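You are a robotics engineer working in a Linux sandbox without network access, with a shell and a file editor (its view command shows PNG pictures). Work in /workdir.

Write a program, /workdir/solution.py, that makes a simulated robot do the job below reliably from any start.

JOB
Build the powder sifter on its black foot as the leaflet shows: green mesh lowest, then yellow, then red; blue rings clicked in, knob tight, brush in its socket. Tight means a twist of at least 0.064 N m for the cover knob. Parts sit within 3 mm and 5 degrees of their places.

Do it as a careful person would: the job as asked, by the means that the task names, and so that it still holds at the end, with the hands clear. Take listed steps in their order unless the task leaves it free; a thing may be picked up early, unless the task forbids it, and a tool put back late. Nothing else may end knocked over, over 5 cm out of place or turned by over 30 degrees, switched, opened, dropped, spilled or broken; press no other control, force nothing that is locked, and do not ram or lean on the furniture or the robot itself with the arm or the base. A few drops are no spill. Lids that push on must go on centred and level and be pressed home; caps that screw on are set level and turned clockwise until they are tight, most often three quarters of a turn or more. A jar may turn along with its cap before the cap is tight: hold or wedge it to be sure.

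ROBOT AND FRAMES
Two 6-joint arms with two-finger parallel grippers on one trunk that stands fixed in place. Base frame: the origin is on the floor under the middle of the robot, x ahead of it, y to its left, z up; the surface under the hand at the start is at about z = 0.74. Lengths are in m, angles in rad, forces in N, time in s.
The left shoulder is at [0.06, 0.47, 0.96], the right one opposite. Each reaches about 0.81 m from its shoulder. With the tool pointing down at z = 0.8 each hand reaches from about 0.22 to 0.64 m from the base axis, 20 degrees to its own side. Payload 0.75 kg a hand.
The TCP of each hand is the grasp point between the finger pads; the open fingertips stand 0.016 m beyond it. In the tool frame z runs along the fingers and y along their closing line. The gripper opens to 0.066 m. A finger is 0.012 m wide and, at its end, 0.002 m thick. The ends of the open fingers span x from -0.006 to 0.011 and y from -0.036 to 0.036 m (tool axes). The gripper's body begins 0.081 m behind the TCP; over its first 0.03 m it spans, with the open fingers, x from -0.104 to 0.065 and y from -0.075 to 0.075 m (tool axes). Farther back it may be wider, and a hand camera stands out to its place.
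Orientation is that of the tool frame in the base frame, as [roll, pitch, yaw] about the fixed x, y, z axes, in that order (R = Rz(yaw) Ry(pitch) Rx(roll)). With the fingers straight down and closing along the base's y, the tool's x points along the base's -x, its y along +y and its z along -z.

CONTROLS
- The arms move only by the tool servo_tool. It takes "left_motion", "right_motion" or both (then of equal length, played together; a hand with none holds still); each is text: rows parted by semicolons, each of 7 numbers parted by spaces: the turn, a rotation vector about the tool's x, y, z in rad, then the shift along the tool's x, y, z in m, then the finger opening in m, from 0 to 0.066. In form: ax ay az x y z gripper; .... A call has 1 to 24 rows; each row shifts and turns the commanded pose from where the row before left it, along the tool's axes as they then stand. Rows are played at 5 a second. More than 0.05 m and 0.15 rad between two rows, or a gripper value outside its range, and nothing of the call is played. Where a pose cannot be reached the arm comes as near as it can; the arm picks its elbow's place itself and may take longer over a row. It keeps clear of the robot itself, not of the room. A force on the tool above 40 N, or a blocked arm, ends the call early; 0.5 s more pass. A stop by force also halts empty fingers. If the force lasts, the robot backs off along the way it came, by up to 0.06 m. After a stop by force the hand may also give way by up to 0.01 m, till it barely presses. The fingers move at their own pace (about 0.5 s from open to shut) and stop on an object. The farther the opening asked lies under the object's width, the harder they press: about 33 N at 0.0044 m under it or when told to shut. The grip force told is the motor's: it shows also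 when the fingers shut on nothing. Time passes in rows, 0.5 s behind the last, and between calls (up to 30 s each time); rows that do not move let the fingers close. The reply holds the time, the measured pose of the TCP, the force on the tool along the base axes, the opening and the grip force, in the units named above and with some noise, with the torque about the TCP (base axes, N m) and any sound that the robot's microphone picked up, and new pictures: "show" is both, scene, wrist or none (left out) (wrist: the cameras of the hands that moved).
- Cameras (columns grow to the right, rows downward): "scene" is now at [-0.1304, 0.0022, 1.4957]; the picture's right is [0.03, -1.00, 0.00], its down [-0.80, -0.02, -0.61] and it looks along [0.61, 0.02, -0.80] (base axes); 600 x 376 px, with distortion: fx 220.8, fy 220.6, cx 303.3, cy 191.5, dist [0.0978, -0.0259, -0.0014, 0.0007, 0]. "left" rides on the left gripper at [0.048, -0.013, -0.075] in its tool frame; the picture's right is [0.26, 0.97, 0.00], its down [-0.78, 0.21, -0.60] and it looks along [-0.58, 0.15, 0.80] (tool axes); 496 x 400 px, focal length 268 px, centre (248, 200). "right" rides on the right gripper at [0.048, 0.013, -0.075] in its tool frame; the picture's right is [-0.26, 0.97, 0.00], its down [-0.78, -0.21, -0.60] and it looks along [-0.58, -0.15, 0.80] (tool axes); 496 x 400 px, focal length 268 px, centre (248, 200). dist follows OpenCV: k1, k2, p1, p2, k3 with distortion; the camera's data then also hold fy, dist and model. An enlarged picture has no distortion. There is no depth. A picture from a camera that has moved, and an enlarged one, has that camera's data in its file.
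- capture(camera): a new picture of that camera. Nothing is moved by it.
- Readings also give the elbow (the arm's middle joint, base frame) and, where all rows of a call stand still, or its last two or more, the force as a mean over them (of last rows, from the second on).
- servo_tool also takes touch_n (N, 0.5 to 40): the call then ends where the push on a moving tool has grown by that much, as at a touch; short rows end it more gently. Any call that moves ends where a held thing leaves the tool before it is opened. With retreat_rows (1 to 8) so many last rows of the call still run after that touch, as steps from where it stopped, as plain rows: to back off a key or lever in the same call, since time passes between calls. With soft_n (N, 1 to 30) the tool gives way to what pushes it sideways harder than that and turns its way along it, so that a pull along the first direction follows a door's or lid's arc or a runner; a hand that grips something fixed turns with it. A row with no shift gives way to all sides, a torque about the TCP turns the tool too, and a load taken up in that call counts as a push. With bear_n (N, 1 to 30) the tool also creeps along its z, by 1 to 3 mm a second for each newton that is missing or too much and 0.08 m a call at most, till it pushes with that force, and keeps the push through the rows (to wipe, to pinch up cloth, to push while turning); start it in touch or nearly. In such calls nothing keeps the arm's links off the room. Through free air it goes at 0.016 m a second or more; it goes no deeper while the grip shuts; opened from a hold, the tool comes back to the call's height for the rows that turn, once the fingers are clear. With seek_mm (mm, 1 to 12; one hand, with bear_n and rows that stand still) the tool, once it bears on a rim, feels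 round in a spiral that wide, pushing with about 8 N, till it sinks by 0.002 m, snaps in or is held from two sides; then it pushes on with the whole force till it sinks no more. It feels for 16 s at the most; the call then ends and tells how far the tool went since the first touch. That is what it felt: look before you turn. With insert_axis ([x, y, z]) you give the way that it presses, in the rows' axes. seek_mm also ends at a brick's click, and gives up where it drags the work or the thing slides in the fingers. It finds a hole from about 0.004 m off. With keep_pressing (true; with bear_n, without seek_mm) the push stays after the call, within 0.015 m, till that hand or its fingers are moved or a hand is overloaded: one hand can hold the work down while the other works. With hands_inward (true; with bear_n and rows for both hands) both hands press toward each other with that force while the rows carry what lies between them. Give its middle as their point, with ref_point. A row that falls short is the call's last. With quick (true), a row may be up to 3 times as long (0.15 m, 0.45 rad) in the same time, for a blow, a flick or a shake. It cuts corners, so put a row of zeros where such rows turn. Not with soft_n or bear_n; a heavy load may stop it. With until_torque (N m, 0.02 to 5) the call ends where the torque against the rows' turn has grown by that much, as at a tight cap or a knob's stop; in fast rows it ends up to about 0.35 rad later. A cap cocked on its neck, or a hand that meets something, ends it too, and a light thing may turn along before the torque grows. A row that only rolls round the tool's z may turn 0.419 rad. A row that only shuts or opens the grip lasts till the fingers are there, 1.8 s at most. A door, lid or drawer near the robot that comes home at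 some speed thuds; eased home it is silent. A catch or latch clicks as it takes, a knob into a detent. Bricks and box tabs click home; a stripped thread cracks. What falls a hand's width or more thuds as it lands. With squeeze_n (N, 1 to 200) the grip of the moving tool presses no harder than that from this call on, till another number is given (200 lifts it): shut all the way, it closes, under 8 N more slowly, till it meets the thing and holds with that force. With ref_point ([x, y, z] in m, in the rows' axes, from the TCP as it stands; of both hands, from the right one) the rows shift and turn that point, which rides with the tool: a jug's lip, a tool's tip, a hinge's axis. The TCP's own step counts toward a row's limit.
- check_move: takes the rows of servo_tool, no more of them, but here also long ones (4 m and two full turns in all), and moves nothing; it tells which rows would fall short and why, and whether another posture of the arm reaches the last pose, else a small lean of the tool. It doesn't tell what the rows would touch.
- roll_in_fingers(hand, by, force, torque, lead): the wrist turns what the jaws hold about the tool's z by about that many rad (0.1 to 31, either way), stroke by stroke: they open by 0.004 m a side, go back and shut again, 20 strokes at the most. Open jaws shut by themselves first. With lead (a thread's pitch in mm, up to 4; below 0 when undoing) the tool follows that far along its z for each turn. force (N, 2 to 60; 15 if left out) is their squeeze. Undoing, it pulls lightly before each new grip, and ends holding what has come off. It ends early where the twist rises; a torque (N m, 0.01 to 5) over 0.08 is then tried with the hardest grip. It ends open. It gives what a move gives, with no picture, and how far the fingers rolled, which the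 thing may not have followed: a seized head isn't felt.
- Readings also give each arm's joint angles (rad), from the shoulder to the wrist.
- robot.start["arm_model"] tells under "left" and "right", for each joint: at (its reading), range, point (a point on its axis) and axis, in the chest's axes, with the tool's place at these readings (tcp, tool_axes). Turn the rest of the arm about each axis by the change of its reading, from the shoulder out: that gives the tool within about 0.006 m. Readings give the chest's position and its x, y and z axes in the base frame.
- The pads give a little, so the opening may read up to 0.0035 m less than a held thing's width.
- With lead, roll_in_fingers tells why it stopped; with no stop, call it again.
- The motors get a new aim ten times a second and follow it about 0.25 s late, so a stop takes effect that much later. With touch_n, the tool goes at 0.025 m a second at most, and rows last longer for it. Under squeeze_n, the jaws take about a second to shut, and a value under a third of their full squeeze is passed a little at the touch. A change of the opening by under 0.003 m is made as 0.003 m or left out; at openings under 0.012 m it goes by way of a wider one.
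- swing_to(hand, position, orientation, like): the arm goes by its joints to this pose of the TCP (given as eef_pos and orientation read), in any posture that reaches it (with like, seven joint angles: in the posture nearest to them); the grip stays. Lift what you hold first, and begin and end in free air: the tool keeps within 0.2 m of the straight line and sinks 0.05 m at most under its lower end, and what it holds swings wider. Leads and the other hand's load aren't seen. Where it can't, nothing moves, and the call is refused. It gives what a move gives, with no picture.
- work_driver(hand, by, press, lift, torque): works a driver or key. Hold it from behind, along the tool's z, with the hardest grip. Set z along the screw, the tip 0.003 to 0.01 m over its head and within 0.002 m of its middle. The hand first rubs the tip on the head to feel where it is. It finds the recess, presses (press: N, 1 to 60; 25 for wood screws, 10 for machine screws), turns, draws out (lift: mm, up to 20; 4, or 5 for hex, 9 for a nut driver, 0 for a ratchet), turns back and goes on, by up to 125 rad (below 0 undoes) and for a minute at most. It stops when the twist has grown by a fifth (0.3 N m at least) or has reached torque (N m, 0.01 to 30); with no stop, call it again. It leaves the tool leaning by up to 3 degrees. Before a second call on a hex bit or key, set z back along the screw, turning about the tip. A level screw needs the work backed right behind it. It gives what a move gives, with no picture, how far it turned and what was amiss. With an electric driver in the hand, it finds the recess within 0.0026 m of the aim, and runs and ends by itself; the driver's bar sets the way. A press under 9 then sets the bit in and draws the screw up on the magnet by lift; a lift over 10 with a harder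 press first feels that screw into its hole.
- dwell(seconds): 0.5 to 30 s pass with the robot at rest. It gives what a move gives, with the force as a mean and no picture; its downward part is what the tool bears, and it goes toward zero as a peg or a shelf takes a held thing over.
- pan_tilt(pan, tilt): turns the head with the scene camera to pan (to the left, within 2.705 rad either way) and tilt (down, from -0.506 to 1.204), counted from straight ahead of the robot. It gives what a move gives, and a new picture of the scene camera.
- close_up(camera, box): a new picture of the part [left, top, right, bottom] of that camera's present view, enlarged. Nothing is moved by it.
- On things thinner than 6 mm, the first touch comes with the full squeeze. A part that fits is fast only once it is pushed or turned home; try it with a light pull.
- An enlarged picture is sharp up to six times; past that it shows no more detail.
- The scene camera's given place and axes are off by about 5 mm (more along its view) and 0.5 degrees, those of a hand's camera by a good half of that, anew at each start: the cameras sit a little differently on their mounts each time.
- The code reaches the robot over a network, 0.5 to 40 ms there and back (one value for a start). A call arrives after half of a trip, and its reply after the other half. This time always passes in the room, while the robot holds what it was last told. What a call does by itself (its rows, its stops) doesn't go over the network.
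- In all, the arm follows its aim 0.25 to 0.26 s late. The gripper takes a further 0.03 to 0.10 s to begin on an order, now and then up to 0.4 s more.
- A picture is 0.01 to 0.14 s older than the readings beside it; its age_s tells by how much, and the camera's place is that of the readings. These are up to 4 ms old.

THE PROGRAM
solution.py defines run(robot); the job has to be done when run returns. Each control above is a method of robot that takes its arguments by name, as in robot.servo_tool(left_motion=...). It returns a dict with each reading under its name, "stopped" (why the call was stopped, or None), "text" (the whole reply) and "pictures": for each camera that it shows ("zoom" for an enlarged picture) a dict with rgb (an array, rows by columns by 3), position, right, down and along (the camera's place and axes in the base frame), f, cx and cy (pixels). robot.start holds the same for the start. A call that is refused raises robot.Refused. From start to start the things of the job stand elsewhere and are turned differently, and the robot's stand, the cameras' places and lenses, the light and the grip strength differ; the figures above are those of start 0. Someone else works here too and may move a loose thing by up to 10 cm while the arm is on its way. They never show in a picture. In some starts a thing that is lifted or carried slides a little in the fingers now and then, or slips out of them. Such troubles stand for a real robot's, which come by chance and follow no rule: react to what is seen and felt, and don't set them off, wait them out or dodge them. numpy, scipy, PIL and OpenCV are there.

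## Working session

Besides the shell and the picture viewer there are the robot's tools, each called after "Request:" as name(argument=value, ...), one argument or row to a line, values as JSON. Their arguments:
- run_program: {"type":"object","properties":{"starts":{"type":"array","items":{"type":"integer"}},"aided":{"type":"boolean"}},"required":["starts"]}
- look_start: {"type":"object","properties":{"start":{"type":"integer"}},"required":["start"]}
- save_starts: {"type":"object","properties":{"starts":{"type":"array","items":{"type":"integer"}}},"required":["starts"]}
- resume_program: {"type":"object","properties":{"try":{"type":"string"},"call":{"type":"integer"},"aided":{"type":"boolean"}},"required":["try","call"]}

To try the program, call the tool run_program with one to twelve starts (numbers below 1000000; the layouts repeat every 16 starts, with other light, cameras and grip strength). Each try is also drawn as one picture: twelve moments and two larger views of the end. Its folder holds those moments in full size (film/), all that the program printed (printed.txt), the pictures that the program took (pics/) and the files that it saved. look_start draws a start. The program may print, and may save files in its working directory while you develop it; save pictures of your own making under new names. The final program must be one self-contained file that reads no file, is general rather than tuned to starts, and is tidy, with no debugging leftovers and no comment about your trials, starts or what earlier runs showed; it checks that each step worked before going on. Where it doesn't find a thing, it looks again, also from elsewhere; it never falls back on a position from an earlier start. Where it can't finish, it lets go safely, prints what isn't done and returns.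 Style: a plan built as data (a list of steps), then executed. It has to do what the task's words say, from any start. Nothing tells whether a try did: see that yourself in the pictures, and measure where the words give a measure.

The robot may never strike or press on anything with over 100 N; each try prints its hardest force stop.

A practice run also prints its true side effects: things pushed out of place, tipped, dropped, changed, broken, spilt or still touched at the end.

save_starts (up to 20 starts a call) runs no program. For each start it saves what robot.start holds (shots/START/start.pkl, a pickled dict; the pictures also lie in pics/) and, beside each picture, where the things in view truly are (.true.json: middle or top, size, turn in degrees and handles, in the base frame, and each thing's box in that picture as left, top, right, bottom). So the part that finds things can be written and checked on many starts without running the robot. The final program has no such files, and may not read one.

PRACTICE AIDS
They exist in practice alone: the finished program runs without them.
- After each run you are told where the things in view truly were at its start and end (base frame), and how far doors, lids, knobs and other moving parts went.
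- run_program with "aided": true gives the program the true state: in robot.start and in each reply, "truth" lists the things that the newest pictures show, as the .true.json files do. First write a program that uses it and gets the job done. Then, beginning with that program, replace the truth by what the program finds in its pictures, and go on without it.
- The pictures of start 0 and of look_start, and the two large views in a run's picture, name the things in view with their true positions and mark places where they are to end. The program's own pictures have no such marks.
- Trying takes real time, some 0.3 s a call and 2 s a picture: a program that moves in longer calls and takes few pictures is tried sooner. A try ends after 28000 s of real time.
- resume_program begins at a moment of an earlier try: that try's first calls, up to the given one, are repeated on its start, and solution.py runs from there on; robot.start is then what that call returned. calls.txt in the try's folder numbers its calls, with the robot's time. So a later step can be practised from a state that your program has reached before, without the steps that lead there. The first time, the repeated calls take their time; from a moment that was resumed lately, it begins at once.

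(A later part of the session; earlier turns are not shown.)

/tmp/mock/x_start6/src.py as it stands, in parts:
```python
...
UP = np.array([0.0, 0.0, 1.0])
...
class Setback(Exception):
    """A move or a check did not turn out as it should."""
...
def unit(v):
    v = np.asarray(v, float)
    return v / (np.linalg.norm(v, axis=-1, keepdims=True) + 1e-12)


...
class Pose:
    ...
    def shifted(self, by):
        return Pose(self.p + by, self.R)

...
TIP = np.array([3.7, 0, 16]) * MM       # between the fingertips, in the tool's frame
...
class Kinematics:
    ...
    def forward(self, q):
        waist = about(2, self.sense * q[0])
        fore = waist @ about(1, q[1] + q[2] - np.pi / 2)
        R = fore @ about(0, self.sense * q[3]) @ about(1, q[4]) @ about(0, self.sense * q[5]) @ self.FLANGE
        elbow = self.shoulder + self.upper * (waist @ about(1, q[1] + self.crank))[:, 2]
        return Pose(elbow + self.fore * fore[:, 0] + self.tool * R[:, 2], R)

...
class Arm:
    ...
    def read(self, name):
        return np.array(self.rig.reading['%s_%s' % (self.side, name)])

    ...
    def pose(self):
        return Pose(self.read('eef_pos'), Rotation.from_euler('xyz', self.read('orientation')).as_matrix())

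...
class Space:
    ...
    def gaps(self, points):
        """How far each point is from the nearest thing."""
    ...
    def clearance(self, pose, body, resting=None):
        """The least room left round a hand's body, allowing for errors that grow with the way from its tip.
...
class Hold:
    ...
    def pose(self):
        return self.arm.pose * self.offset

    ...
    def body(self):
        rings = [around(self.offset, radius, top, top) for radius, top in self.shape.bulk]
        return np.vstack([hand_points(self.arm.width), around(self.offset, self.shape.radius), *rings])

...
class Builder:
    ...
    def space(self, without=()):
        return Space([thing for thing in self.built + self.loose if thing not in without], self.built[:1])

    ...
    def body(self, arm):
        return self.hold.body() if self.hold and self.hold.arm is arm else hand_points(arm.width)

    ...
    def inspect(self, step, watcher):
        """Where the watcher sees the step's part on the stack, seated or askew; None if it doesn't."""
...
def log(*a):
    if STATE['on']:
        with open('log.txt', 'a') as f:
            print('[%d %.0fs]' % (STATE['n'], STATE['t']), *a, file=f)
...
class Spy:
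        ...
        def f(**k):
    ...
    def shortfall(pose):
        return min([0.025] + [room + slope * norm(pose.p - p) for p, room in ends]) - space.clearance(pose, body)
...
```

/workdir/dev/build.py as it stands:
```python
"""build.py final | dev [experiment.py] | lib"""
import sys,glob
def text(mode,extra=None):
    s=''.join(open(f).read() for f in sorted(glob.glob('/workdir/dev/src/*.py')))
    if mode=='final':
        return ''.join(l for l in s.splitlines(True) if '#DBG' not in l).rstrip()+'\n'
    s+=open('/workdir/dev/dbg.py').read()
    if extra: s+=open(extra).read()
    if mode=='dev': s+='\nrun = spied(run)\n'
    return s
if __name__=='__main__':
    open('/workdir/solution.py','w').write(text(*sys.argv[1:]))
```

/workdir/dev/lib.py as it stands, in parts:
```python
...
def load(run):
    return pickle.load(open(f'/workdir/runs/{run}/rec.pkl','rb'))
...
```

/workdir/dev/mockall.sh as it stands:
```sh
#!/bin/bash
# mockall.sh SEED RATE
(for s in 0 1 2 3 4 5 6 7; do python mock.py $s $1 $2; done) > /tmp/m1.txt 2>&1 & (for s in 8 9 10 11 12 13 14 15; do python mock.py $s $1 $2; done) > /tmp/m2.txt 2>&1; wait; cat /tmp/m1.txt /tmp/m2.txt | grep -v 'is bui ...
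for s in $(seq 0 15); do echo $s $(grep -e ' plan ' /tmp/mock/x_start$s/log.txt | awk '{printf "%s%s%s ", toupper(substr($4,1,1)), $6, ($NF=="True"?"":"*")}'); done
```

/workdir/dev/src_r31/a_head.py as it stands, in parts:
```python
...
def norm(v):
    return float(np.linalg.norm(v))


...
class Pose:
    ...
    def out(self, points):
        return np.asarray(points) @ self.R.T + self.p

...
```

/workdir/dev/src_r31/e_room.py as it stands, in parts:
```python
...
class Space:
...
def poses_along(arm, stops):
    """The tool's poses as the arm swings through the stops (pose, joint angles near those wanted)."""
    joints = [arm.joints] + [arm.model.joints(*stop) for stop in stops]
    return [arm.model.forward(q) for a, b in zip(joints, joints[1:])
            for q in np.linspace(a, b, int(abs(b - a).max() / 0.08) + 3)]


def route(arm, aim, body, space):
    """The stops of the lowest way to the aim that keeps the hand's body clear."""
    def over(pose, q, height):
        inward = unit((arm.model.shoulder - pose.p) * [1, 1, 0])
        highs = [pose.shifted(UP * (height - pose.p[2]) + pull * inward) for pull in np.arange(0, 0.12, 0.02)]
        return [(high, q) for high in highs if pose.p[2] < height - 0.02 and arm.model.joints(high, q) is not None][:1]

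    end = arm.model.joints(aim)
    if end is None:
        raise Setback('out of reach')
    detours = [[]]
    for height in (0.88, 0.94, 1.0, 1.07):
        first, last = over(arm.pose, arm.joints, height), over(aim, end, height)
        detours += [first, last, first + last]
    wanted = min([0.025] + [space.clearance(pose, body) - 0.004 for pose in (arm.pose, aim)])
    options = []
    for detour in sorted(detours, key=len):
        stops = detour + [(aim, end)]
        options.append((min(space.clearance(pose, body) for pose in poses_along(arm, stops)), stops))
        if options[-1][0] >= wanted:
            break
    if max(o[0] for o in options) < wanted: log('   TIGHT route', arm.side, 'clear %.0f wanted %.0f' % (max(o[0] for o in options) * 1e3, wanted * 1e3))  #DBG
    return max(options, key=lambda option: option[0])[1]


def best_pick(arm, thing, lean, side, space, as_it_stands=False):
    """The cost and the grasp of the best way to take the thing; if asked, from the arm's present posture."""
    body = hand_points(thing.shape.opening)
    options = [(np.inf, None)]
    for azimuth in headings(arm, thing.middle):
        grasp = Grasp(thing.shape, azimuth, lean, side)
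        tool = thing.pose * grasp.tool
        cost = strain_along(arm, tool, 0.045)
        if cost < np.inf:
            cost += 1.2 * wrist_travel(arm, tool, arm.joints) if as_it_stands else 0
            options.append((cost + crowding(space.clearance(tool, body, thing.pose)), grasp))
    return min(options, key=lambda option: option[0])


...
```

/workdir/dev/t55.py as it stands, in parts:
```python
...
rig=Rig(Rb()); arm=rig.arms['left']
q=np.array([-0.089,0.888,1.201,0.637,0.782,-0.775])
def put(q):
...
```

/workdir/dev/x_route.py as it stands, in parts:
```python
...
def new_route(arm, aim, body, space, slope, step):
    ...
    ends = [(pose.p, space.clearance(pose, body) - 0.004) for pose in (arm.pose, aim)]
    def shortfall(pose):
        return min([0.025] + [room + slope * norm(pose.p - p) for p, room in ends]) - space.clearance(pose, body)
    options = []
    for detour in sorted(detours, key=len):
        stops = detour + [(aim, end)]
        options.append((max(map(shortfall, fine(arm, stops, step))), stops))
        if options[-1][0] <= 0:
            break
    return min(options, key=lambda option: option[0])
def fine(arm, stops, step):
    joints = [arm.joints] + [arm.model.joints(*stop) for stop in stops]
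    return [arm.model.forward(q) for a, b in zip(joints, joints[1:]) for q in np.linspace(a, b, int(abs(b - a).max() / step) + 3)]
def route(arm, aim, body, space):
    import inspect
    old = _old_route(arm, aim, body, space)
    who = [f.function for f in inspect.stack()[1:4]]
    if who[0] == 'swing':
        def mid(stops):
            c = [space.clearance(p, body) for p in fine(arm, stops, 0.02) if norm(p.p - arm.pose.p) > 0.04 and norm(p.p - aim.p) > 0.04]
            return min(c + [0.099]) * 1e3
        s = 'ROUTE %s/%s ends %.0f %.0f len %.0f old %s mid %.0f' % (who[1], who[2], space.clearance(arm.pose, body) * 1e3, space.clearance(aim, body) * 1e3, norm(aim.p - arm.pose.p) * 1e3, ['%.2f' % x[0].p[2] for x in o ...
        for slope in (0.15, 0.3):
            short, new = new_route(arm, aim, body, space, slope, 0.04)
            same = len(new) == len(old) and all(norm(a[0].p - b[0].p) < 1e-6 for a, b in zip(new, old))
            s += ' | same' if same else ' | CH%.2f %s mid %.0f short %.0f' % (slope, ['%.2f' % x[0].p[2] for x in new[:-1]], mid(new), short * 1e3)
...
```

```bash
cd /workdir/dev; for s in $(seq 0 15); do grep ROUTE /tmp/mock/x_start$s/log.txt | grep CH0 | sed "s/^/L$s /" | cut -c1-210; done; echo; echo 'unchanged, low mid:'; cat /tmp/mock/x_start{0..15}/log.txt | grep ROUTE | grep -v CH0 | sed 's/ | same//g' | awk '$NF<14' | awk '{print $4}' | sort | uniq -c
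```

```text
L0 [27 29s] ROUTE travel/place ends 24 59 len 243 old [] mid 23 | CH0.15 ['1.00'] mid 25 short 0 | CH0.30 ['1.00'] mid 25 short 1
L0 [295 306s] ROUTE travel/place ends 29 52 len 268 old ['0.94'] mid 25 | CH0.15 ['1.07'] mid 35 short -4 | CH0.30 ['1.07'] mid 35 short -4
L0 [507 533s] ROUTE travel/put_aside ends 23 25 len 440 old ['0.88'] mid 22 | CH0.15 ['1.00'] mid 31 short -2 | CH0.30 ['1.00'] mid 31 short -2
L0 [513 546s] ROUTE park/travel ends 14 233 len 617 old [] mid 16 | CH0.15 ['0.88'] mid 40 short -4 | CH0.30 ['0.88'] mid 40 short -4
L0 [525 562s] ROUTE travel/place ends 12 62 len 225 old ['0.94'] mid 22 | CH0.15 ['1.00'] mid 26 short 1 | same
L1 [336 363s] ROUTE travel/place ends 24 66 len 372 old [] mid 24 | CH0.15 ['0.88'] mid 52 short -4 | CH0.30 ['0.88'] mid 52 short -4
L1 [440 460s] ROUTE pick/fetch ends 30 38 len 111 old ['0.94'] mid 26 | CH0.15 ['0.88'] mid 25 short -0 | CH0.30 ['0.88'] mid 25 short -0
L2 [430 394s] ROUTE travel/place ends 20 57 len 424 old [] mid 24 | same | CH0.30 ['0.88'] mid 50 short -4
L3 [332 363s] ROUTE travel/place ends 27 64 len 192 old [] mid 27 | CH0.15 ['0.88'] mid 36 short -4 | CH0.30 ['0.88'] mid 36 short -4
L5 [101 127s] ROUTE travel/fetch ends 87 26 len 379 old [] mid 15 | CH0.15 ['1.07', '1.07'] mid 16 short 8 | CH0.30 ['1.07', '1.07'] mid 16 short 8
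L5 [342 440s] ROUTE travel/put_aside ends 21 44 len 391 old [] mid 22 | CH0.15 ['0.88'] mid 52 short -4 | CH0.30 ['0.88'] mid 52 short -4
L5 [409 529s] ROUTE pick/fetch ends 33 23 len 102 old [] mid 21 | CH0.15 ['0.94'] mid 30 short -4 | CH0.30 ['0.94'] mid 30 short -4
L5 [458 597s] ROUTE travel/put_aside ends 36 27 len 420 old ['0.88'] mid 25 | CH0.15 ['0.88'] mid 32 short -4 | CH0.30 ['0.88'] mid 32 short -4
L5 [464 609s] ROUTE park/travel ends 14 283 len 617 old [] mid 19 | same | CH0.30 ['0.88'] mid 38 short -4
L5 [476 625s] ROUTE travel/place ends 16 63 len 224 old ['0.94'] mid 18 | CH0.15 ['1.00'] mid 42 short -4 | CH0.30 ['1.00'] mid 42 short -4
L7 [133 135s] ROUTE travel/place ends 35 56 len 414 old ['0.94'] mid 4 | CH0.15 ['0.94', '0.94'] mid 3 short 20 | CH0.30 ['0.94', '0.94'] mid 3 short 20
L8 [640 468s] ROUTE pick/fetch ends 26 34 len 110 old ['0.94'] mid 22 | CH0.15 ['0.94'] mid 30 short -4 | CH0.30 ['0.94'] mid 30 short -3
L9 [610 571s] ROUTE travel/place ends 35 58 len 292 old [] mid 25 | CH0.15 ['0.88'] mid 29 short -4 | CH0.30 ['0.88'] mid 29 short -4
L10 [150 142s] ROUTE travel/place ends 35 56 len 380 old [] mid 24 | CH0.15 ['0.88'] mid 42 short -10 | CH0.30 ['0.88'] mid 42 short -10
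L10 [429 402s] ROUTE travel/place ends 20 55 len 405 old [] mid 24 | same | CH0.30 ['0.88'] mid 56 short -4
L10 [608 567s] ROUTE travel/place ends 8 56 len 344 old [] mid 19 | CH0.15 ['1.07'] mid 20 short -4 | CH0.30 ['1.07'] mid 20 short -4
L10 [1010 974s] ROUTE travel/post ends 24 52 len 120 old ['1.00'] mid 38 | same | CH0.30 ['1.07'] mid 29 short -4
L11 [320 403s] ROUTE travel/put_aside ends 21 44 len 390 old [] mid 22 | CH0.15 ['0.88'] mid 38 short -4 | CH0.30 ['0.88'] mid 38 short -4
L11 [390 497s] ROUTE pick/fetch ends 29 24 len 96 old ['1.00', '1.00'] mid 16 | CH0.15 [] mid 26 short 6 | CH0.30 [] mid 26 short 6
L11 [442 575s] ROUTE travel/put_aside ends 40 27 len 417 old ['0.88'] mid 25 | CH0.15 ['0.88'] mid 36 short -4 | CH0.30 ['0.88'] mid 36 short -4
L11 [448 587s] ROUTE park/travel ends 14 283 len 618 old [] mid 19 | same | CH0.30 ['0.88'] mid 38 short -4
L11 [460 604s] ROUTE travel/place ends 16 62 len 224 old ['0.94'] mid 18 | CH0.15 ['1.00'] mid 43 short -4 | CH0.30 ['1.00'] mid 43 short -4
L11 [496 647s] ROUTE travel/place ends 18 56 len 319 old ['0.94'] mid 18 | CH0.15 ['1.00'] mid 19 short 2 | CH0.30 ['1.00'] mid 19 short 7
L12 [422 463s] ROUTE travel/fetch ends 87 25 len 382 old [] mid 21 | CH0.15 ['0.94'] mid 22 short 2 | CH0.30 ['0.94'] mid 22 short 2
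L12 [436 477s] ROUTE travel/place ends 35 56 len 420 old ['0.88'] mid 0 | CH0.15 ['0.94'] mid 0 short 24 | CH0.30 ['0.94'] mid 0 short 24
L12 [519 575s] ROUTE travel/place ends 16 58 len 328 old [] mid 23 | CH0.15 ['1.07'] mid 33 short -4 | CH0.30 ['1.07'] mid 33 short -4
L13 [317 401s] ROUTE travel/place ends 21 57 len 401 old [] mid 18 | CH0.15 ['0.88'] mid 54 short -4 | CH0.30 ['0.88'] mid 54 short -4
L13 [369 465s] ROUTE pick/fetch ends 30 38 len 111 old ['0.88'] mid 25 | CH0.15 ['0.94'] mid 27 short -2 | CH0.30 ['0.94'] mid 27 short -2
L14 [433 461s] ROUTE travel/fetch ends 88 22 len 315 old [] mid 27 | same | CH0.30 ['1.07'] mid 26 short 1
L14 [436 464s] ROUTE pick/fetch ends 24 16 len 104 old ['0.88'] mid 13 | CH0.15 [] mid 12 short 8 | CH0.30 ['1.07', '1.07'] mid 14 short 11
L14 [538 571s] ROUTE travel/place ends 1 57 len 358 old [] mid 15 | CH0.15 ['1.07'] mid 13 short -3 | CH0.30 ['1.07'] mid 13 short -2
L15 [538 460s] ROUTE pick/fetch ends 24 26 len 94 old ['1.00', '1.00'] mid 13 | CH0.15 [] mid 19 short 9 | CH0.30 ['0.94', '0.94'] mid 14 short 10
L15 [650 573s] ROUTE travel/place ends 3 57 len 349 old [] mid 17 | CH0.15 ['1.07'] mid 16 short -4 | CH0.30 ['1.07'] mid 16 short -4

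unchanged, low mid:
      1 travel/fetch
      7 travel/place
```

```bash
cd /workdir/dev; for s in $(seq 0 15); do grep ROUTE /tmp/mock/x_start$s/log.txt | grep -v CH0 | sed 's/ | same//g' | awk '$NF<16' | sed "s/^/L$s /"; done; for c in "7 133" "12 436"; do set -- $c; grep -B14 "^\[$2 .*ROUTE" /tmp/mock/x_start$1/log.txt | grep -e plan -e STEP; done; grep 'ROUTE travel/place' /tmp/mock/x_start2/log.txt | cut -c1-200
```

```text
L0 [453 472s] ROUTE travel/place ends 42 53 len 422 old ['0.94'] mid -24
L5 [112 141s] ROUTE travel/place ends 39 53 len 428 old ['1.07', '1.07'] mid 13
L10 [509 475s] ROUTE travel/place ends 12 58 len 264 old ['1.00'] mid 5
L11 [243 308s] ROUTE travel/place ends 17 53 len 229 old ['0.94'] mid 14
L11 [386 491s] ROUTE travel/fetch ends 87 26 len 369 old ['1.00'] mid 11
L11 [400 513s] ROUTE travel/place ends 37 54 len 409 old ['1.07', '1.07'] mid -6
L13 [244 309s] ROUTE travel/place ends 36 57 len 400 old ['0.94'] mid -1
L14 [445 477s] ROUTE travel/place ends 23 59 len 404 old ['1.07', '1.07'] mid 2
L15 [554 475s] ROUTE travel/place ends 26 57 len 415 old ['1.07', '1.07'] mid -6
[119 121s] plan right lean 30 [ 0.6408 -0.4565  0.7475] True
[422 463s] plan right lean 30 [ 0.65   -0.5093  0.7475] True
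[37 29s] ROUTE travel/place ends 41 46 len 134 old [] mid 28 | same | same
[71 64s] ROUTE travel/place ends 36 56 len 160 old [] mid 30 | same | same
[106 102s] ROUTE travel/place ends 39 59 len 218 old [] mid 26 | same | same
[134 137s] ROUTE travel/place ends 41 55 len 359 old [] mid 29 | same | same
[193 192s] ROUTE travel/place ends 32 64 len 140 old [] mid 39 | same | same
[245 227s] ROUTE travel/place ends 30 56 len 256 old [] mid 27 | same | same
[274 263s] ROUTE travel/place ends 35 59 len 397 old ['0.88'] mid 60 | same | same
[318 301s] ROUTE travel/place ends 35 56 len 221 old ['0.94'] mid 31 | same | same
[383 358s] ROUTE travel/place ends 36 66 len 400 old [] mid 34 | same | same
[430 394s] ROUTE travel/place ends 20 57 len 424 old [] mid 24 | same | CH0.30 ['0.88'] mid 50 short -4
[458 429s] ROUTE travel/place ends 36 59 len 254 old [] mid 41 | same | same
[502 467s] ROUTE travel/place ends 39 57 len 229 old ['1.00'] mid 30 | same | same
[568 527s] ROUTE travel/place ends 25 66 len 465 old ['0.94'] mid 27 | same | same
[616 565s] ROUTE travel/place ends 30 58 len 280 old [] mid 38 | same | same
[644 600s] ROUTE travel/place ends 38 96 len 361 old [] mid 54 | same | same
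[1021 1006s] ROUTE travel/place ends 59 93 len 449 old [] mid 27 | same | same
```

```bash
cd /workdir/dev; cat > x_route2.py <<'EOF'

_old_route = route
def fine(arm, stops, step):
    joints = [arm.joints] + [arm.model.joints(*stop) for stop in stops]
    return [arm.model.forward(q) for a, b in zip(joints, joints[1:]) for q in np.linspace(a, b, int(abs(b - a).max() / step) + 3)]
def route(arm, aim, body, space):
    import inspect
    old = _old_route(arm, aim, body, space)
    who = [f.function for f in inspect.stack()[1:4]]
    if who[0] == 'swing':
        ps = [p for p in fine(arm, old, 0.02) if norm(p.p - arm.pose.p) > 0.04 and norm(p.p - aim.p) > 0.04]
        if ps:
            p = min(ps, key=lambda p: space.clearance(p, body))
            if space.clearance(p, body) < 0.016:
                pts = p.out(body); g = space.gaps(pts) - 0.05 * np.linalg.norm(body - TIP, axis=1); i = g.argmin()
                log('LOW', who[1:], 'from', arm.pose.p, 'to', aim.p, 'via', [s[0].p for s in old[:-1]], '%.0f' % (g[i] * 1e3), 'at', pts[i], 'rel foot', (pts[i] - space.foot)[:2], 'body', body[i] * 1e3)
    return old
EOF
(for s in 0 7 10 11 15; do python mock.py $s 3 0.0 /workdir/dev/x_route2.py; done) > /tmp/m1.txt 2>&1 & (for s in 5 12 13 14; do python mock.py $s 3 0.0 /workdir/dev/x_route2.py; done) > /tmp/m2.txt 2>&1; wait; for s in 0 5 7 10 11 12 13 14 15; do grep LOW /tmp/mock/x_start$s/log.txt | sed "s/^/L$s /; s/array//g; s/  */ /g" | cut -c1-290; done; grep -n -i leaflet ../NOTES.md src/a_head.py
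```

```text
L0 [453 472s] LOW ['travel', 'place'] from [ 0.6106 -0.5653 0.8295] to [ 0.437 -0.2191 0.9963] via [([ 0.6106, -0.5653, 0.94 ])] -24 at [ 0.6643 -0.4075 1.0672] rel foot [ 0.1766 -0.3034] body [-104. 0. -84.]
L5 [101 127s] LOW ['travel', 'fetch'] from [ 0.4409 -0.1781 0.905 ] to [ 0.622 -0.51 0.8812] via [] 15 at [ 0.6749 -0.4442 1.0042] rel foot [ 0.1372 -0.3402] body [-104. 25. -84.]
L5 [112 141s] LOW ['travel', 'place'] from [ 0.6308 -0.585 0.8224] to [ 0.4642 -0.2016 0.9122] via [([ 0.5916, -0.5771, 1.07 ]), ([ 0.4642, -0.2016, 1.07 ])] 13 at [ 0.6799 -0.4376 1.0549] rel foot [ 0.1423 -0.3336] body [-17.5611 91.7581 30.2314]
L7 [133 135s] LOW ['travel', 'place'] from [ 0.6076 -0.4708 0.8212] to [ 0.4555 -0.097 0.9141] via [([ 0.6076, -0.4708, 0.94 ])] 4 at [ 0.6893 -0.3252 0.9277] rel foot [ 0.1516 -0.321 ] body [-20.0068 91.6276 18.371 ]
L10 [509 475s] LOW ['travel', 'place'] from [ 0.6373 -0.1217 0.8167] to [ 0.4579 -0.0523 0.9975] via [([ 0.6373, -0.1217, 1. ])] 5 at [ 0.6861 -0.1842 0.9899] rel foot [ 0.1485 -0.2302] body [-35. -75. -81.]
L11 [243 308s] LOW ['travel', 'place'] from [ 0.5896 -0.281 0.8288] to [ 0.4348 -0.1677 0.9544] via [([ 0.5896, -0.281 , 0.94 ])] 14 at [ 0.6766 -0.2979 0.9897] rel foot [ 0.1389 -0.1936] body [-104. 25. -84.]
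L11 [386 491s] LOW ['travel', 'fetch'] from [ 0.441 -0.1784 0.989 ] to [ 0.625 -0.4795 0.8824] via [([ 0.625 , -0.4795, 1. ])] 11 at [ 0.6793 -0.4367 1.1184] rel foot [ 0.1416 -0.3323] body [-104. 25. -84.]
L11 [390 497s] LOW ['pick', 'fetch'] from [ 0.62 -0.48 0.872] to [ 0.6327 -0.5595 0.8196] via [([ 0.62, -0.48, 1. ]), ([ 0.6327, -0.5595, 1. ])] 16 at [ 0.6756 -0.4446 1.091 ] rel foot [ 0.1379 -0.3402] body [-35. 75. -81.]
L11 [400 513s] LOW ['travel', 'place'] from [ 0.6363 -0.5506 0.8213] to [ 0.4794 -0.2164 0.9965] via [([ 0.6165, -0.5479, 1.07 ]), ([ 0.4794, -0.2164, 1.07 ])] -6 at [ 0.6987 -0.4226 1.076 ] rel foot [ 0.161 -0.3183] body [-21.0444 91.7035 15.4277]
L12 [436 477s] LOW ['travel', 'place'] from [ 0.6166 -0.5282 0.8199] to [ 0.486 -0.1715 0.9984] via [([ 0.6166, -0.5282, 0.88 ])] 0 at [ 0.6927 -0.3781 0.8956] rel foot [ 0.1549 -0.3243] body [-16.1568 91.6276 25.0394]
L13 [244 309s] LOW ['travel', 'place'] from [ 0.6811 -0.4498 0.8211] to [ 0.493 -0.1233 0.9564] via [([ 0.6811, -0.4498, 0.94 ])] -1 at [ 0.6925 -0.3303 1.0722] rel foot [ 0.1548 -0.3267] body [-104. -25. -84.]
L14 [436 464s] LOW ['pick', 'fetch'] from [ 0.6194 -0.2894 0.865 ] to [ 0.6266 -0.3834 0.8206] via [([ 0.6266, -0.3834, 0.88 ])] 13 at [ 0.6789 -0.2895 0.9637] rel foot [ 0.141 -0.3355] body [-35. 75. -81.]
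L14 [445 477s] LOW ['travel', 'place'] from [ 0.6221 -0.3734 0.8154] to [ 0.458 -0.0526 0.9986] via [([ 0.6024, -0.3768, 1.07 ]), ([ 0.458 , -0.0526, 1.07 ])] 2 at [ 0.6912 -0.2812 1.0617] rel foot [ 0.1533 -0.3271] body [-10.7177 91.2526 27.9069]
L14 [538 571s] LOW ['travel', 'place'] from [0.6414 0.3582 0.8224] to [0.4404 0.1324 1.0147] via [] 15 at [0.6801 0.3292 0.8126] rel foot [0.1422 0.2833] body [-19.7878 -25.5 51.8388]
L15 [538 460s] LOW ['pick', 'fetch'] from [ 0.6216 -0.3753 0.8613] to [ 0.6299 -0.459 0.8203] via [([ 0.6216, -0.3753, 1. ]), ([ 0.6299, -0.459 , 1. ])] 13 at [ 0.6781 -0.34 1.0891] rel foot [ 0.1404 -0.336 ] body [-35. 75. -81.]
L15 [554 475s] LOW ['travel', 'place'] from [ 0.6288 -0.4517 0.8172] to [ 0.4722 -0.113 0.9984] via [([ 0.6088, -0.4523, 1.07 ]), ([ 0.4722, -0.113 , 1.07 ])] -6 at [ 0.6987 -0.3182 1.0658] rel foot [ 0.161 -0.3142] body [-18.8672 91.5373 20.2826]
src/a_head.py:1:"""Builds the powder sifter on its foot, part by part, as the leaflet shows.
src/a_head.py:25:LEAFLET = (0.16, 0.32)  # how far behind the foot's middle the leaflet stands, and how far to the sides at most
```

```bash
cd /workdir/dev; python - <<'EOF'
p='src/e_room.py'; s=open(p).read()
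s=s.replace("int(abs(b - a).max() / 0.08) + 3)]","int(abs(b - a).max() / 0.04) + 3)]")
old=s[s.index("    end = arm.model.joints(aim)\n    if end is None:"):s.index("def best_pick")]
new='''    def shortfall(pose):
        """The room that is lacking at the pose; near the ends of the way, little more is asked than they have."""
        wanted = min([0.025] + [room - 0.004 + 0.25 * norm(pose.p - place) for place, room in rooms])
        return wanted - space.clearance(pose, body)

    end = arm.model.joints(aim)
    if end is None:
        raise Setback('out of reach')
    rooms = [(pose.p, space.clearance(pose, body)) for pose in (arm.pose, aim)]
    detours = [[]]
    for height in (0.88, 0.94, 1.0, 1.07):
        first, last = over(arm.pose, arm.joints, height), over(aim, end, height)
        detours += [first, last, first + last]
    options = []
    for detour in sorted(detours, key=len):
        stops = detour + [(aim, end)]
        options.append((max(map(shortfall, poses_along(arm, stops))), stops))
        if options[-1][0] <= 0:
            break
    if min(o[0] for o in options) > 0: log('   TIGHT route', arm.side, 'short %.0f' % (min(o[0] for o in options) * 1e3))  #DBG
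    return min(options, key=lambda option: option[0])[1]


'''
s=s.replace(old,new); open(p,'w').write(s)
EOF
sed -n '/^def poses_along/,/^def best_pick/p' src/e_room.py
python t55.py | head -4
sed -e 's/q=np.array(\[-0.089,0.888/q=np.array([-0.089,0.902/' t55.py > /tmp/t55b.py; python /tmp/t55b.py | head -3
```

```text
def poses_along(arm, stops):
    """The tool's poses as the arm swings through the stops (pose, joint angles near those wanted)."""
    joints = [arm.joints] + [arm.model.joints(*stop) for stop in stops]
    return [arm.model.forward(q) for a, b in zip(joints, joints[1:])
            for q in np.linspace(a, b, int(abs(b - a).max() / 0.04) + 3)]


def route(arm, aim, body, space):
    """The stops of the lowest way to the aim that keeps the hand's body clear."""
    def over(pose, q, height):
        inward = unit((arm.model.shoulder - pose.p) * [1, 1, 0])
        highs = [pose.shifted(UP * (height - pose.p[2]) + pull * inward) for pull in np.arange(0, 0.12, 0.02)]
        return [(high, q) for high in highs if pose.p[2] < height - 0.02 and arm.model.joints(high, q) is not None][:1]

    def shortfall(pose):
        """The room that is lacking at the pose; near the ends of the way, little more is asked than they have."""
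        wanted = min([0.025] + [room - 0.004 + 0.25 * norm(pose.p - place) for place, room in rooms])
        return wanted - space.clearance(pose, body)

    end = arm.model.joints(aim)
    if end is None:
        raise Setback('out of reach')
    rooms = [(pose.p, space.clearance(pose, body)) for pose in (arm.pose, aim)]
    detours = [[]]
    for height in (0.88, 0.94, 1.0, 1.07):
        first, last = over(arm.pose, arm.joints, height), over(aim, end, height)
        detours += [first, last, first + last]
    options = []
    for detour in sorted(detours, key=len):
        stops = detour + [(aim, end)]
        options.append((max(map(shortfall, poses_along(arm, stops))), stops))
        if options[-1][0] <= 0:
            break
    if min(o[0] for o in options) > 0: log('   TIGHT route', arm.side, 'short %.0f' % (min(o[0] for o in options) * 1e3))  #DBG
    return min(options, key=lambda option: option[0])[1]


def best_pick(arm, thing, lean, side, space, as_it_stands=False):
ends 2.6247585251129753e-05 0.05445921164048664
0.11910367012023926 [array([0.663 , 0.4399, 0.88  ]), array([0.447 , 0.0755, 0.9918])]
coarse [ 0. 13. 24. 32. 35. 35. 34. 34. 23. 17. 14. 15. 14. 10.  8.  5. 14. 23. 34. 44. 56. 68. 81. 94. 81. 68. 58. 49. 45. 45. 49. 54.]
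fine [ 0.  2.  4.  6.  8.  9. 11. 12. 14. 15. 17. 19. 21. 22. 23. 24. 26. 27. 29. 30. 32. 32. 32. 33. 34. 34. 35. 35. 35. 35. 35. 35. 35. 35. 35. 35. 35. 35. 35. 35. 35. 34. 34. 34. 34.]
ends -0.008790342088194101 0.05445921164048664
0.11358952522277832 [array([0.6605, 0.4396, 0.88  ]), array([0.447 , 0.0755, 0.9918])]
coarse [-9.  8. 22. 31. 33. 33. 32. 32. 21. 16. 14. 15. 14. 11.  8.  6. 14. 24. 34. 45. 56. 68. 81. 94. 81. 68. 58. 49. 45. 45. 49. 54.]
```

```bash
cd /workdir/dev; cat >> /tmp/t55b.py <<'EOF'
print('=====')
def over(pose, q, height):
    inward = unit((arm.model.shoulder - pose.p) * [1, 1, 0])
    highs = [pose.shifted(UP * (height - pose.p[2]) + pull * inward) for pull in np.arange(0, 0.12, 0.02)]
    return [(high, q) for high in highs if pose.p[2] < height - 0.02 and arm.model.joints(high, q) is not None][:1]
rooms = [(pose.p, space.clearance(pose, body)) for pose in (arm.pose, aim)]
def shortfall(pose):
    wanted = min([0.025] + [room - 0.004 + 0.25 * norm(pose.p - place) for place, room in rooms])
    return wanted - space.clearance(pose, body)
end=arm.model.joints(aim)
for h in (0,0.88,0.94,1.0,1.07):
    st=over(arm.pose,arm.joints,h)+[(aim,end)]
    sf=np.array([shortfall(p) for p in poses_along(arm,st)])*1e3
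    print(h,st[0][0].p,'max %.0f'%sf.max(),'l2 %.0f'%norm(np.maximum(sf,0)),np.round(sf[sf>0]))
EOF
python /tmp/t55b.py | sed -n '/=====/,$p'
```

```text
=====
0 [0.447  0.0755 0.9918] max 24 l2 52 [ 0.  3. 12. 18. 18. 22. 24. 24. 15.  6.]
0.88 [0.6605 0.4396 0.88  ] max 19 l2 34 [ 5.  7. 10. 14. 17. 19. 11.  1.]
0.94 [0.6605 0.4396 0.94  ] max 20 l2 35 [10. 16. 18. 20. 12.  2.]
1.0 [0.6605 0.4396 1.    ] max 22 l2 41 [ 1.  9. 20. 22. 20. 16.  7.]
1.07 [0.6605 0.4396 1.07  ] max 33 l2 75 [ 1. 10. 14. 28. 28. 33. 27. 31. 24. 17. 10.  1.]
```

```bash
cd /workdir/dev; cat > /tmp/leaf.py <<'EOF'
import sys, pickle
sys.path.insert(0,'/workdir/dev')
import build as _b
exec(compile(_b.text('lib'),'src','exec'))
tiles=[]
for s in range(16):
    S0=pickle.load(open(f'/workdir/shots/{s}/start.pkl','rb'))
    im=S0['pictures']['scene']['rgb']
    tiles.append(cv2.resize(im[60:220,200:420],None,fx=1.8,fy=1.8,interpolation=cv2.INTER_CUBIC))
cv2.imwrite('/tmp/leaf.png',np.vstack([np.hstack(tiles[i:i+4]) for i in range(0,16,4)])[...,::-1])
EOF
python /tmp/leaf.py
```

```text
(no output)
```

View /tmp/leaf.png

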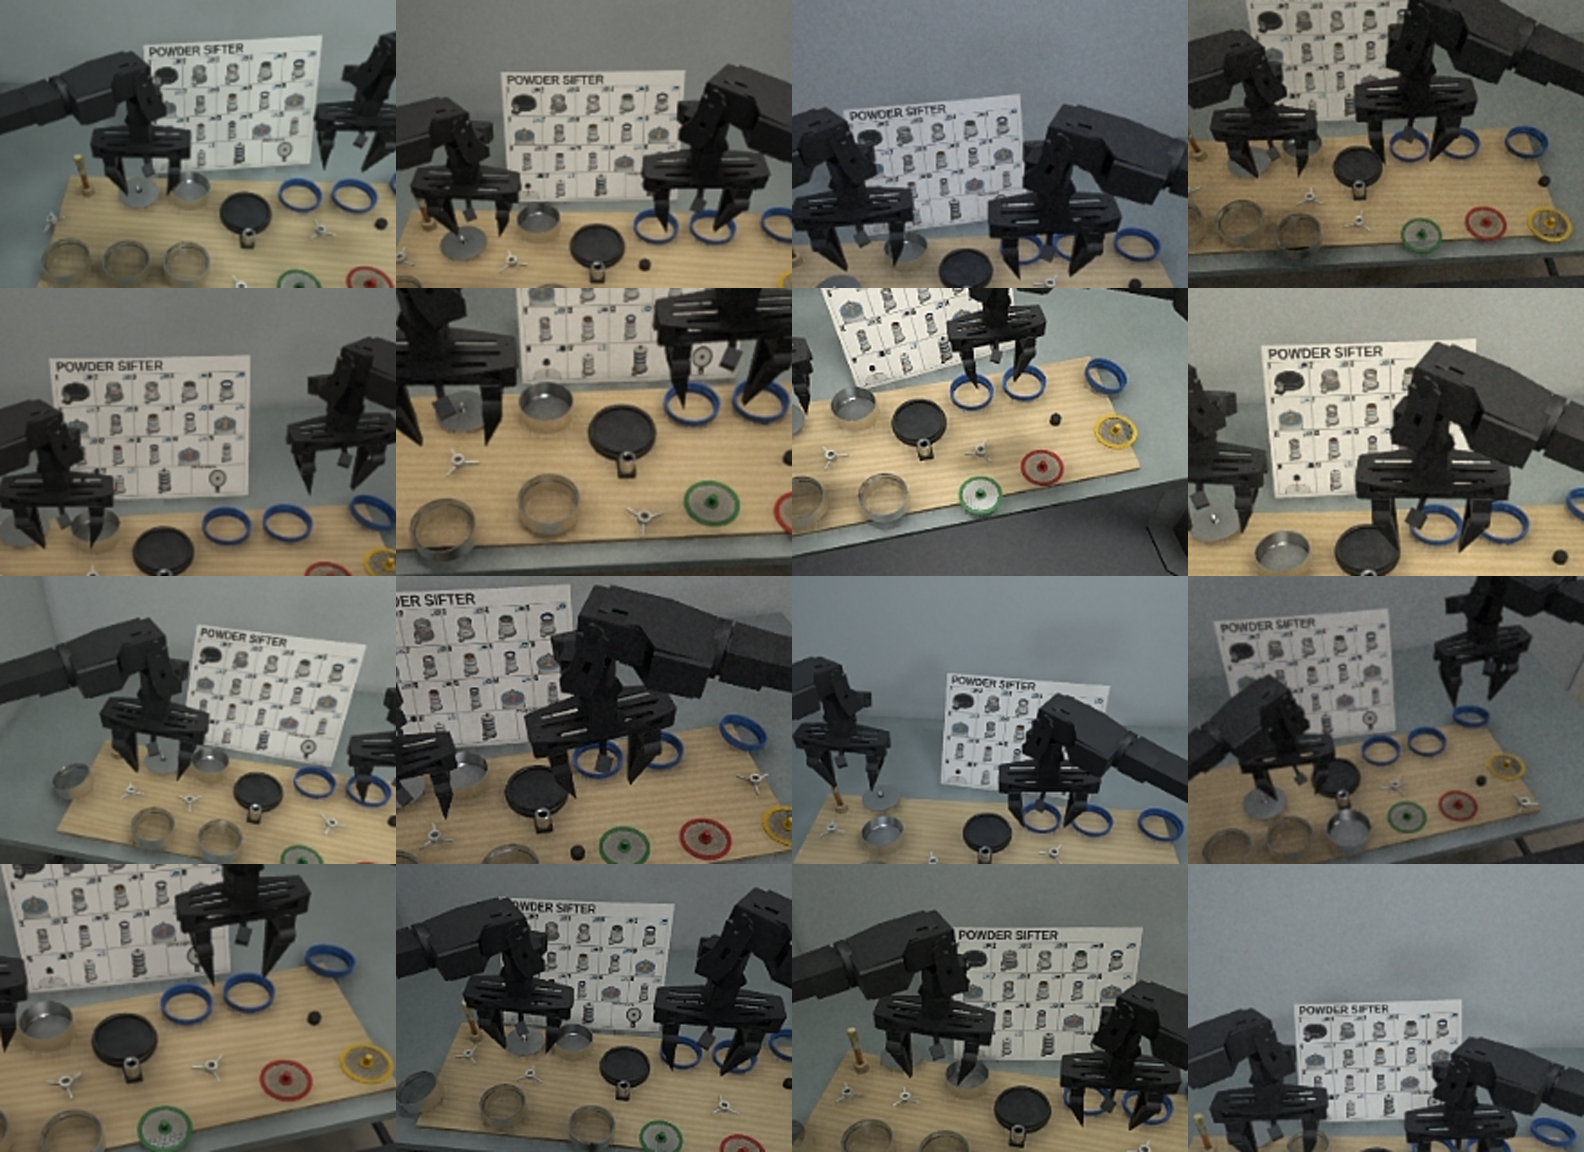

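```bash
cd /workdir/dev; python - <<'EOF'
p='src/e_room.py'; s=open(p).read()
s=s.replace("""    def over(pose, q, height):
        inward = unit((arm.model.shoulder - pose.p) * [1, 1, 0])
        highs = [pose.shifted(UP * (height - pose.p[2]) + pull * inward) for pull in np.arange(0, 0.12, 0.02)]
""","""    def over(pose, q, height, least):
        \"\"\"A stop at that height over the pose, drawn towards the shoulder by least or as far as it takes.\"\"\"
        inward = unit((arm.model.shoulder - pose.p) * [1, 1, 0])
        highs = [pose.shifted(UP * (height - pose.p[2]) + pull * inward) for pull in np.arange(least, 0.11, 0.02)]
""")
s=s.replace("""    for height in (0.88, 0.94, 1.0, 1.07):
        first, last = over(arm.pose, arm.joints, height), over(aim, end, height)
""","""    for least, height in product((0, 0.06), (0.88, 0.94, 1.0, 1.07)):
        first, last = over(arm.pose, arm.joints, height, least), over(aim, end, height, least)
""")
open(p,'w').write(s)
old=open('src_r31/e_room.py').read()
old=old[old.index('def poses_along'):old.index('def best_pick')].replace('poses_along','old_along').replace('def route','def old_route')
old=''.join(l for l in old.splitlines(True) if '#DBG' not in l)
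open('x_route3.py','w').write('\n'+old+'''
_new_route = route
def fine(arm, stops, step):
    joints = [arm.joints] + [arm.model.joints(*stop) for stop in stops]
    return [arm.model.forward(q) for a, b in zip(joints, joints[1:]) for q in np.linspace(a, b, int(abs(b - a).max() / step) + 3)]
def route(arm, aim, body, space):
    import inspect
    new = _new_route(arm, aim, body, space)
    who = [f.function for f in inspect.stack()[1:4]]
    if who[0] == 'swing':
        old = old_route(arm, aim, body, space)
        same = len(new) == len(old) and all(norm(a[0].p - b[0].p) < 1e-6 for a, b in zip(new, old))
        def mid(stops):
            c = [space.clearance(p, body) for p in fine(arm, stops, 0.02) if norm(p.p - arm.pose.p) > 0.04 and norm(p.p - aim.p) > 0.04]
            return min(c + [0.099]) * 1e3
        if not same or mid(new) < 14:
            log('ROUTE %s/%s ends %.0f %.0f len %.0f old %s mid %.0f new %s mid %.0f' % (who[1], who[2], space.clearance(arm.pose, body) * 1e3, space.clearance(aim, body) * 1e3, norm(aim.p - arm.pose.p) * 1e3, ['%.2f' % x[0].p[2] for x in old[:-1]], mid(old), ['%.2f' % x[0].p[2] for x in new[:-1]], mid(new)))
    return new
''')
EOF
python /tmp/t55b.py | head -3
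(for s in 0 1 2 3 4 5 6 7; do python mock.py $s 3 0.0 /workdir/dev/x_route3.py; done) > /tmp/m1.txt 2>&1 & (for s in 8 9 10 11 12 13 14 15; do python mock.py $s 3 0.0 /workdir/dev/x_route3.py; done) > /tmp/m2.txt 2>&1; wait; cat /tmp/m1.txt /tmp/m2.txt | grep -v 'is built'; for s in $(seq 0 15); do grep ROUTE /tmp/mock/x_start$s/log.txt | cut -d' ' -f4- | sed "s/^/L$s /"; done
```

```text
ends -0.008790342088194101 0.05445921164048664
0.14252567291259766 [array([0.6006, 0.4427, 0.94  ]), array([0.447 , 0.0755, 0.9918])]
coarse [ -9.   5.  17.  27.  25.  23.  21.  17.  14.  18.  26.  33.  42.  50.  50.  46.  43.  42.  41.  41.  43.  42.  48.  54.  61.  68.  76.  85.  94. 104. 111.  97.  84.  72.  61.  55.  52.  52.  54.]
start 0 seed 3 sim 1102 s real 32 s stack 16 setbacks 0 bad rows 0
start 1 seed 3 sim 1022 s real 23 s stack 16 setbacks 0 bad rows 0
start 2 seed 3 sim 1040 s real 23 s stack 16 setbacks 0 bad rows 0
start 3 seed 3 sim 1038 s real 23 s stack 16 setbacks 0 bad rows 0
start 4 seed 3 sim 1025 s real 23 s stack 16 setbacks 0 bad rows 0
start 5 seed 3 sim 1154 s real 31 s stack 16 setbacks 0 bad rows 0
start 6 seed 3 sim 1020 s real 26 s stack 16 setbacks 0 bad rows 0
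start 7 seed 3 sim 1033 s real 25 s stack 16 setbacks 0 bad rows 0
start 8 seed 3 sim 1113 s real 24 s stack 16 setbacks 0 bad rows 0
start 9 seed 3 sim 1055 s real 26 s stack 16 setbacks 0 bad rows 0
start 10 seed 3 sim 1069 s real 29 s stack 16 setbacks 0 bad rows 0
start 11 seed 3 sim 1112 s real 27 s stack 16 setbacks 0 bad rows 0
start 12 seed 3 sim 1101 s real 24 s stack 16 setbacks 0 bad rows 0
start 13 seed 3 sim 1046 s real 22 s stack 16 setbacks 0 bad rows 0
start 14 seed 3 sim 1040 s real 26 s stack 16 setbacks 0 bad rows 0
start 15 seed 3 sim 1041 s real 24 s stack 16 setbacks 0 bad rows 0
L0 travel/place ends 24 59 len 243 old [] mid 23 new ['0.88'] mid 32
L0 travel/place ends 29 52 len 268 old ['0.94'] mid 25 new ['1.07'] mid 35
L0 travel/place ends 42 53 len 422 old ['0.94'] mid -24 new ['1.07', '1.07'] mid 23
L0 travel/put_aside ends 23 25 len 440 old ['0.88'] mid 22 new ['1.00'] mid 31
L0 park/travel ends 14 233 len 617 old [] mid 16 new ['0.88'] mid 40
L0 travel/place ends 12 63 len 226 old ['0.94'] mid 22 new ['0.88'] mid 28
L0 travel/place ends 59 95 len 409 old ['1.07', '1.07'] mid 24 new ['0.94'] mid 60
L1 travel/place ends 24 66 len 372 old [] mid 24 new ['0.88'] mid 52
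L2 travel/place ends 20 57 len 424 old [] mid 24 new ['0.88'] mid 50
L3 travel/place ends 37 56 len 392 old ['0.88'] mid 20 new ['0.88'] mid 49
L3 travel/place ends 27 64 len 192 old [] mid 27 new ['0.88'] mid 36
L3 pick/fetch ends 30 37 len 111 old ['0.88'] mid 25 new ['0.94'] mid 26
L4 travel/fetch ends 88 28 len 377 old ['1.07', '1.07'] mid 28 new ['0.94'] mid 34
L4 travel/place ends 33 55 len 389 old ['1.07', '1.07'] mid 27 new ['0.88'] mid 48
L5 travel/fetch ends 87 26 len 379 old [] mid 15 new ['0.94'] mid 56
L5 travel/place ends 39 53 len 436 old ['1.07', '1.07'] mid 13 new ['0.88'] mid 31
L5 travel/put_aside ends 21 44 len 391 old [] mid 22 new ['0.88'] mid 52
L5 pick/fetch ends 33 24 len 103 old [] mid 21 new ['0.94'] mid 31
L5 travel/place ends 22 54 len 220 old ['0.94'] mid 17 new ['1.00'] mid 30
L5 travel/put_aside ends 36 27 len 420 old ['0.88'] mid 25 new ['0.88'] mid 32
L5 park/travel ends 14 283 len 617 old [] mid 19 new ['0.88'] mid 38
L5 travel/place ends 16 63 len 224 old ['0.94'] mid 18 new ['1.00'] mid 41
L6 travel/place ends 23 56 len 218 old ['0.94'] mid 20 new ['0.94'] mid 33
L6 travel/place ends 57 92 len 463 old [] mid 16 new ['0.94'] mid 48
L7 travel/place ends 35 56 len 414 old ['0.94'] mid 4 new ['0.88'] mid 47
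L8 pick/fetch ends 26 34 len 110 old ['0.94'] mid 22 new ['0.94'] mid 30
L9 travel/fetch ends 87 34 len 385 old ['1.07', '1.07'] mid 32 new ['0.94'] mid 36
L9 travel/place ends 34 55 len 374 old ['1.07', '1.07'] mid 30 new ['0.88'] mid 50
L9 travel/place ends 30 56 len 223 old ['1.00'] mid 22 new ['0.94'] mid 29
L9 travel/place ends 35 58 len 292 old [] mid 25 new ['0.88'] mid 29
L10 travel/place ends 35 56 len 380 old [] mid 24 new ['0.88'] mid 42
L10 travel/place ends 20 55 len 405 old [] mid 24 new ['0.88'] mid 56
L10 travel/place ends 12 58 len 264 old ['1.00'] mid 6 new ['1.00'] mid 18
L10 travel/place ends 7 56 len 345 old [] mid 19 new ['1.07'] mid 20
L11 pick/fetch ends 27 19 len 92 old [] mid 20 new ['0.88'] mid 42
L11 travel/place ends 17 53 len 229 old ['0.94'] mid 14 new ['0.94'] mid 33
L11 travel/put_aside ends 21 44 len 390 old [] mid 22 new ['0.88'] mid 38
L11 travel/fetch ends 87 26 len 369 old ['1.00'] mid 11 new ['0.94'] mid 50
L11 pick/fetch ends 29 24 len 96 old ['1.00', '1.00'] mid 16 new ['0.88'] mid 41
L11 travel/place ends 37 54 len 408 old ['1.07', '1.07'] mid -6 new ['0.88'] mid 27
L11 travel/put_aside ends 41 27 len 417 old ['0.88'] mid 25 new ['0.88'] mid 36
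L11 park/travel ends 14 283 len 618 old [] mid 19 new ['0.88'] mid 38
L11 travel/place ends 16 62 len 224 old ['0.94'] mid 18 new ['1.00'] mid 42
L11 travel/place ends 18 55 len 318 old ['0.94'] mid 18 new ['1.00'] mid 19
L12 travel/place ends 20 55 len 221 old ['0.94'] mid 17 new ['0.94'] mid 35
L12 travel/fetch ends 87 25 len 382 old [] mid 21 new ['0.94'] mid 55
L12 travel/place ends 34 56 len 420 old ['0.88'] mid 1 new ['0.88'] mid 42
L12 travel/place ends 16 58 len 329 old [] mid 24 new ['1.07'] mid 33
L13 travel/place ends 36 57 len 400 old ['0.94'] mid -1 new ['0.88'] mid 37
L13 travel/place ends 21 57 len 401 old [] mid 18 new ['0.88'] mid 54
L13 pick/fetch ends 30 38 len 111 old ['0.88'] mid 25 new ['0.94'] mid 27
L14 travel/fetch ends 88 22 len 315 old [] mid 27 new ['0.94'] mid 49
L14 pick/fetch ends 24 16 len 104 old [] mid 12 new ['0.88'] mid 34
L14 travel/place ends 23 59 len 404 old ['1.07', '1.07'] mid 2 new ['0.88'] mid 35
L14 travel/place ends 1 57 len 358 old [] mid 15 new ['1.07'] mid 13
L14 travel/post ends 24 52 len 119 old ['1.00'] mid 40 new ['1.07'] mid 28
L15 travel/fetch ends 88 21 len 353 old [] mid 23 new ['0.94'] mid 45
L15 pick/fetch ends 24 26 len 94 old ['1.00', '1.00'] mid 13 new ['0.88'] mid 35
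L15 travel/place ends 26 57 len 415 old ['1.07', '1.07'] mid -5 new ['0.88'] mid 32
L15 travel/place ends 3 57 len 349 old [] mid 17 new ['1.07'] mid 16
```

```bash
cd /workdir/dev; python build.py final; cp ../solution.py final_r32.py; python unused.py; awk 'length>120' ../solution.py; grep -n -e 'record_' -e DBG -e ' log(' ../solution.py; wc -l ../solution.py; ./mockall.sh 3 0.03 | head -24
```

```text
unused def run
undefined set()
2106 ../solution.py
start 0 seed 3 sim 1297 s real 33 s stack 16 setbacks 8 bad rows 0
start 1 seed 3 sim 1045 s real 18 s stack 16 setbacks 0 bad rows 0
start 2 seed 3 sim 1227 s real 23 s stack 16 setbacks 6 bad rows 0
start 3 seed 3 sim 1270 s real 21 s stack 16 setbacks 6 bad rows 0
start 4 seed 3 sim 1131 s real 21 s stack 16 setbacks 2 bad rows 0
start 5 seed 3 sim 1337 s real 28 s stack 16 setbacks 4 bad rows 0
start 6 seed 3 sim 1157 s real 25 s stack 16 setbacks 4 bad rows 0
start 7 seed 3 sim 1273 s real 27 s stack 16 setbacks 4 bad rows 0
start 8 seed 3 sim 1254 s real 25 s stack 16 setbacks 6 bad rows 0
start 9 seed 3 sim 1185 s real 24 s stack 16 setbacks 4 bad rows 0
start 10 seed 3 sim 1242 s real 29 s stack 16 setbacks 7 bad rows 0
start 11 seed 3 sim 1308 s real 27 s stack 16 setbacks 6 bad rows 0
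start 12 seed 3 sim 1302 s real 27 s stack 16 setbacks 6 bad rows 0
start 13 seed 3 sim 1259 s real 24 s stack 16 setbacks 5 bad rows 0
start 14 seed 3 sim 1206 s real 26 s stack 16 setbacks 6 bad rows 0
start 15 seed 3 sim 1237 s real 25 s stack 16 setbacks 4 bad rows 0
0 R36 R0 R12 R0 R12 R36 R12 R0 R12 R12 L46 R12 R12 L22* R12 R22 R30 R36 L22* R12 R22 L41
1 L36 L36 R36 R30 L36 L36 R36 R36 L36 L41 R36 R36 R36 L41 R41 L36
2 L36 L36 L36 R30 L36 L36 R36 R36 R36 L36 R36 R36 L36 L41 R41 L36
3 L36 L36 R36 R30 R36 L36 R36 R36 L36 L41 R36 R36 L41 L41 R41 L36 L41
4 L36 L36 R36 R30 L36 L36 R36 R36 L36 L41 R36 R41 R36 R36 L41 R41 L36
5 R46 R12 R12 R22 R12 R22 R46 R22 R12 L22* R22 L22* R22 R22 R22 L22* R22 L22* R22 R30 L41
6 L22 R22 R22 R22 R22 L30 R30 R22 L30 L30 R30 R36 R30 L30 L36 R36 R30 L36
7 L36 L36 R36 R30 R36 L36 L36 R36 R36 L36 L36 R36 R36 L36 L41 R41 L41 L36
```

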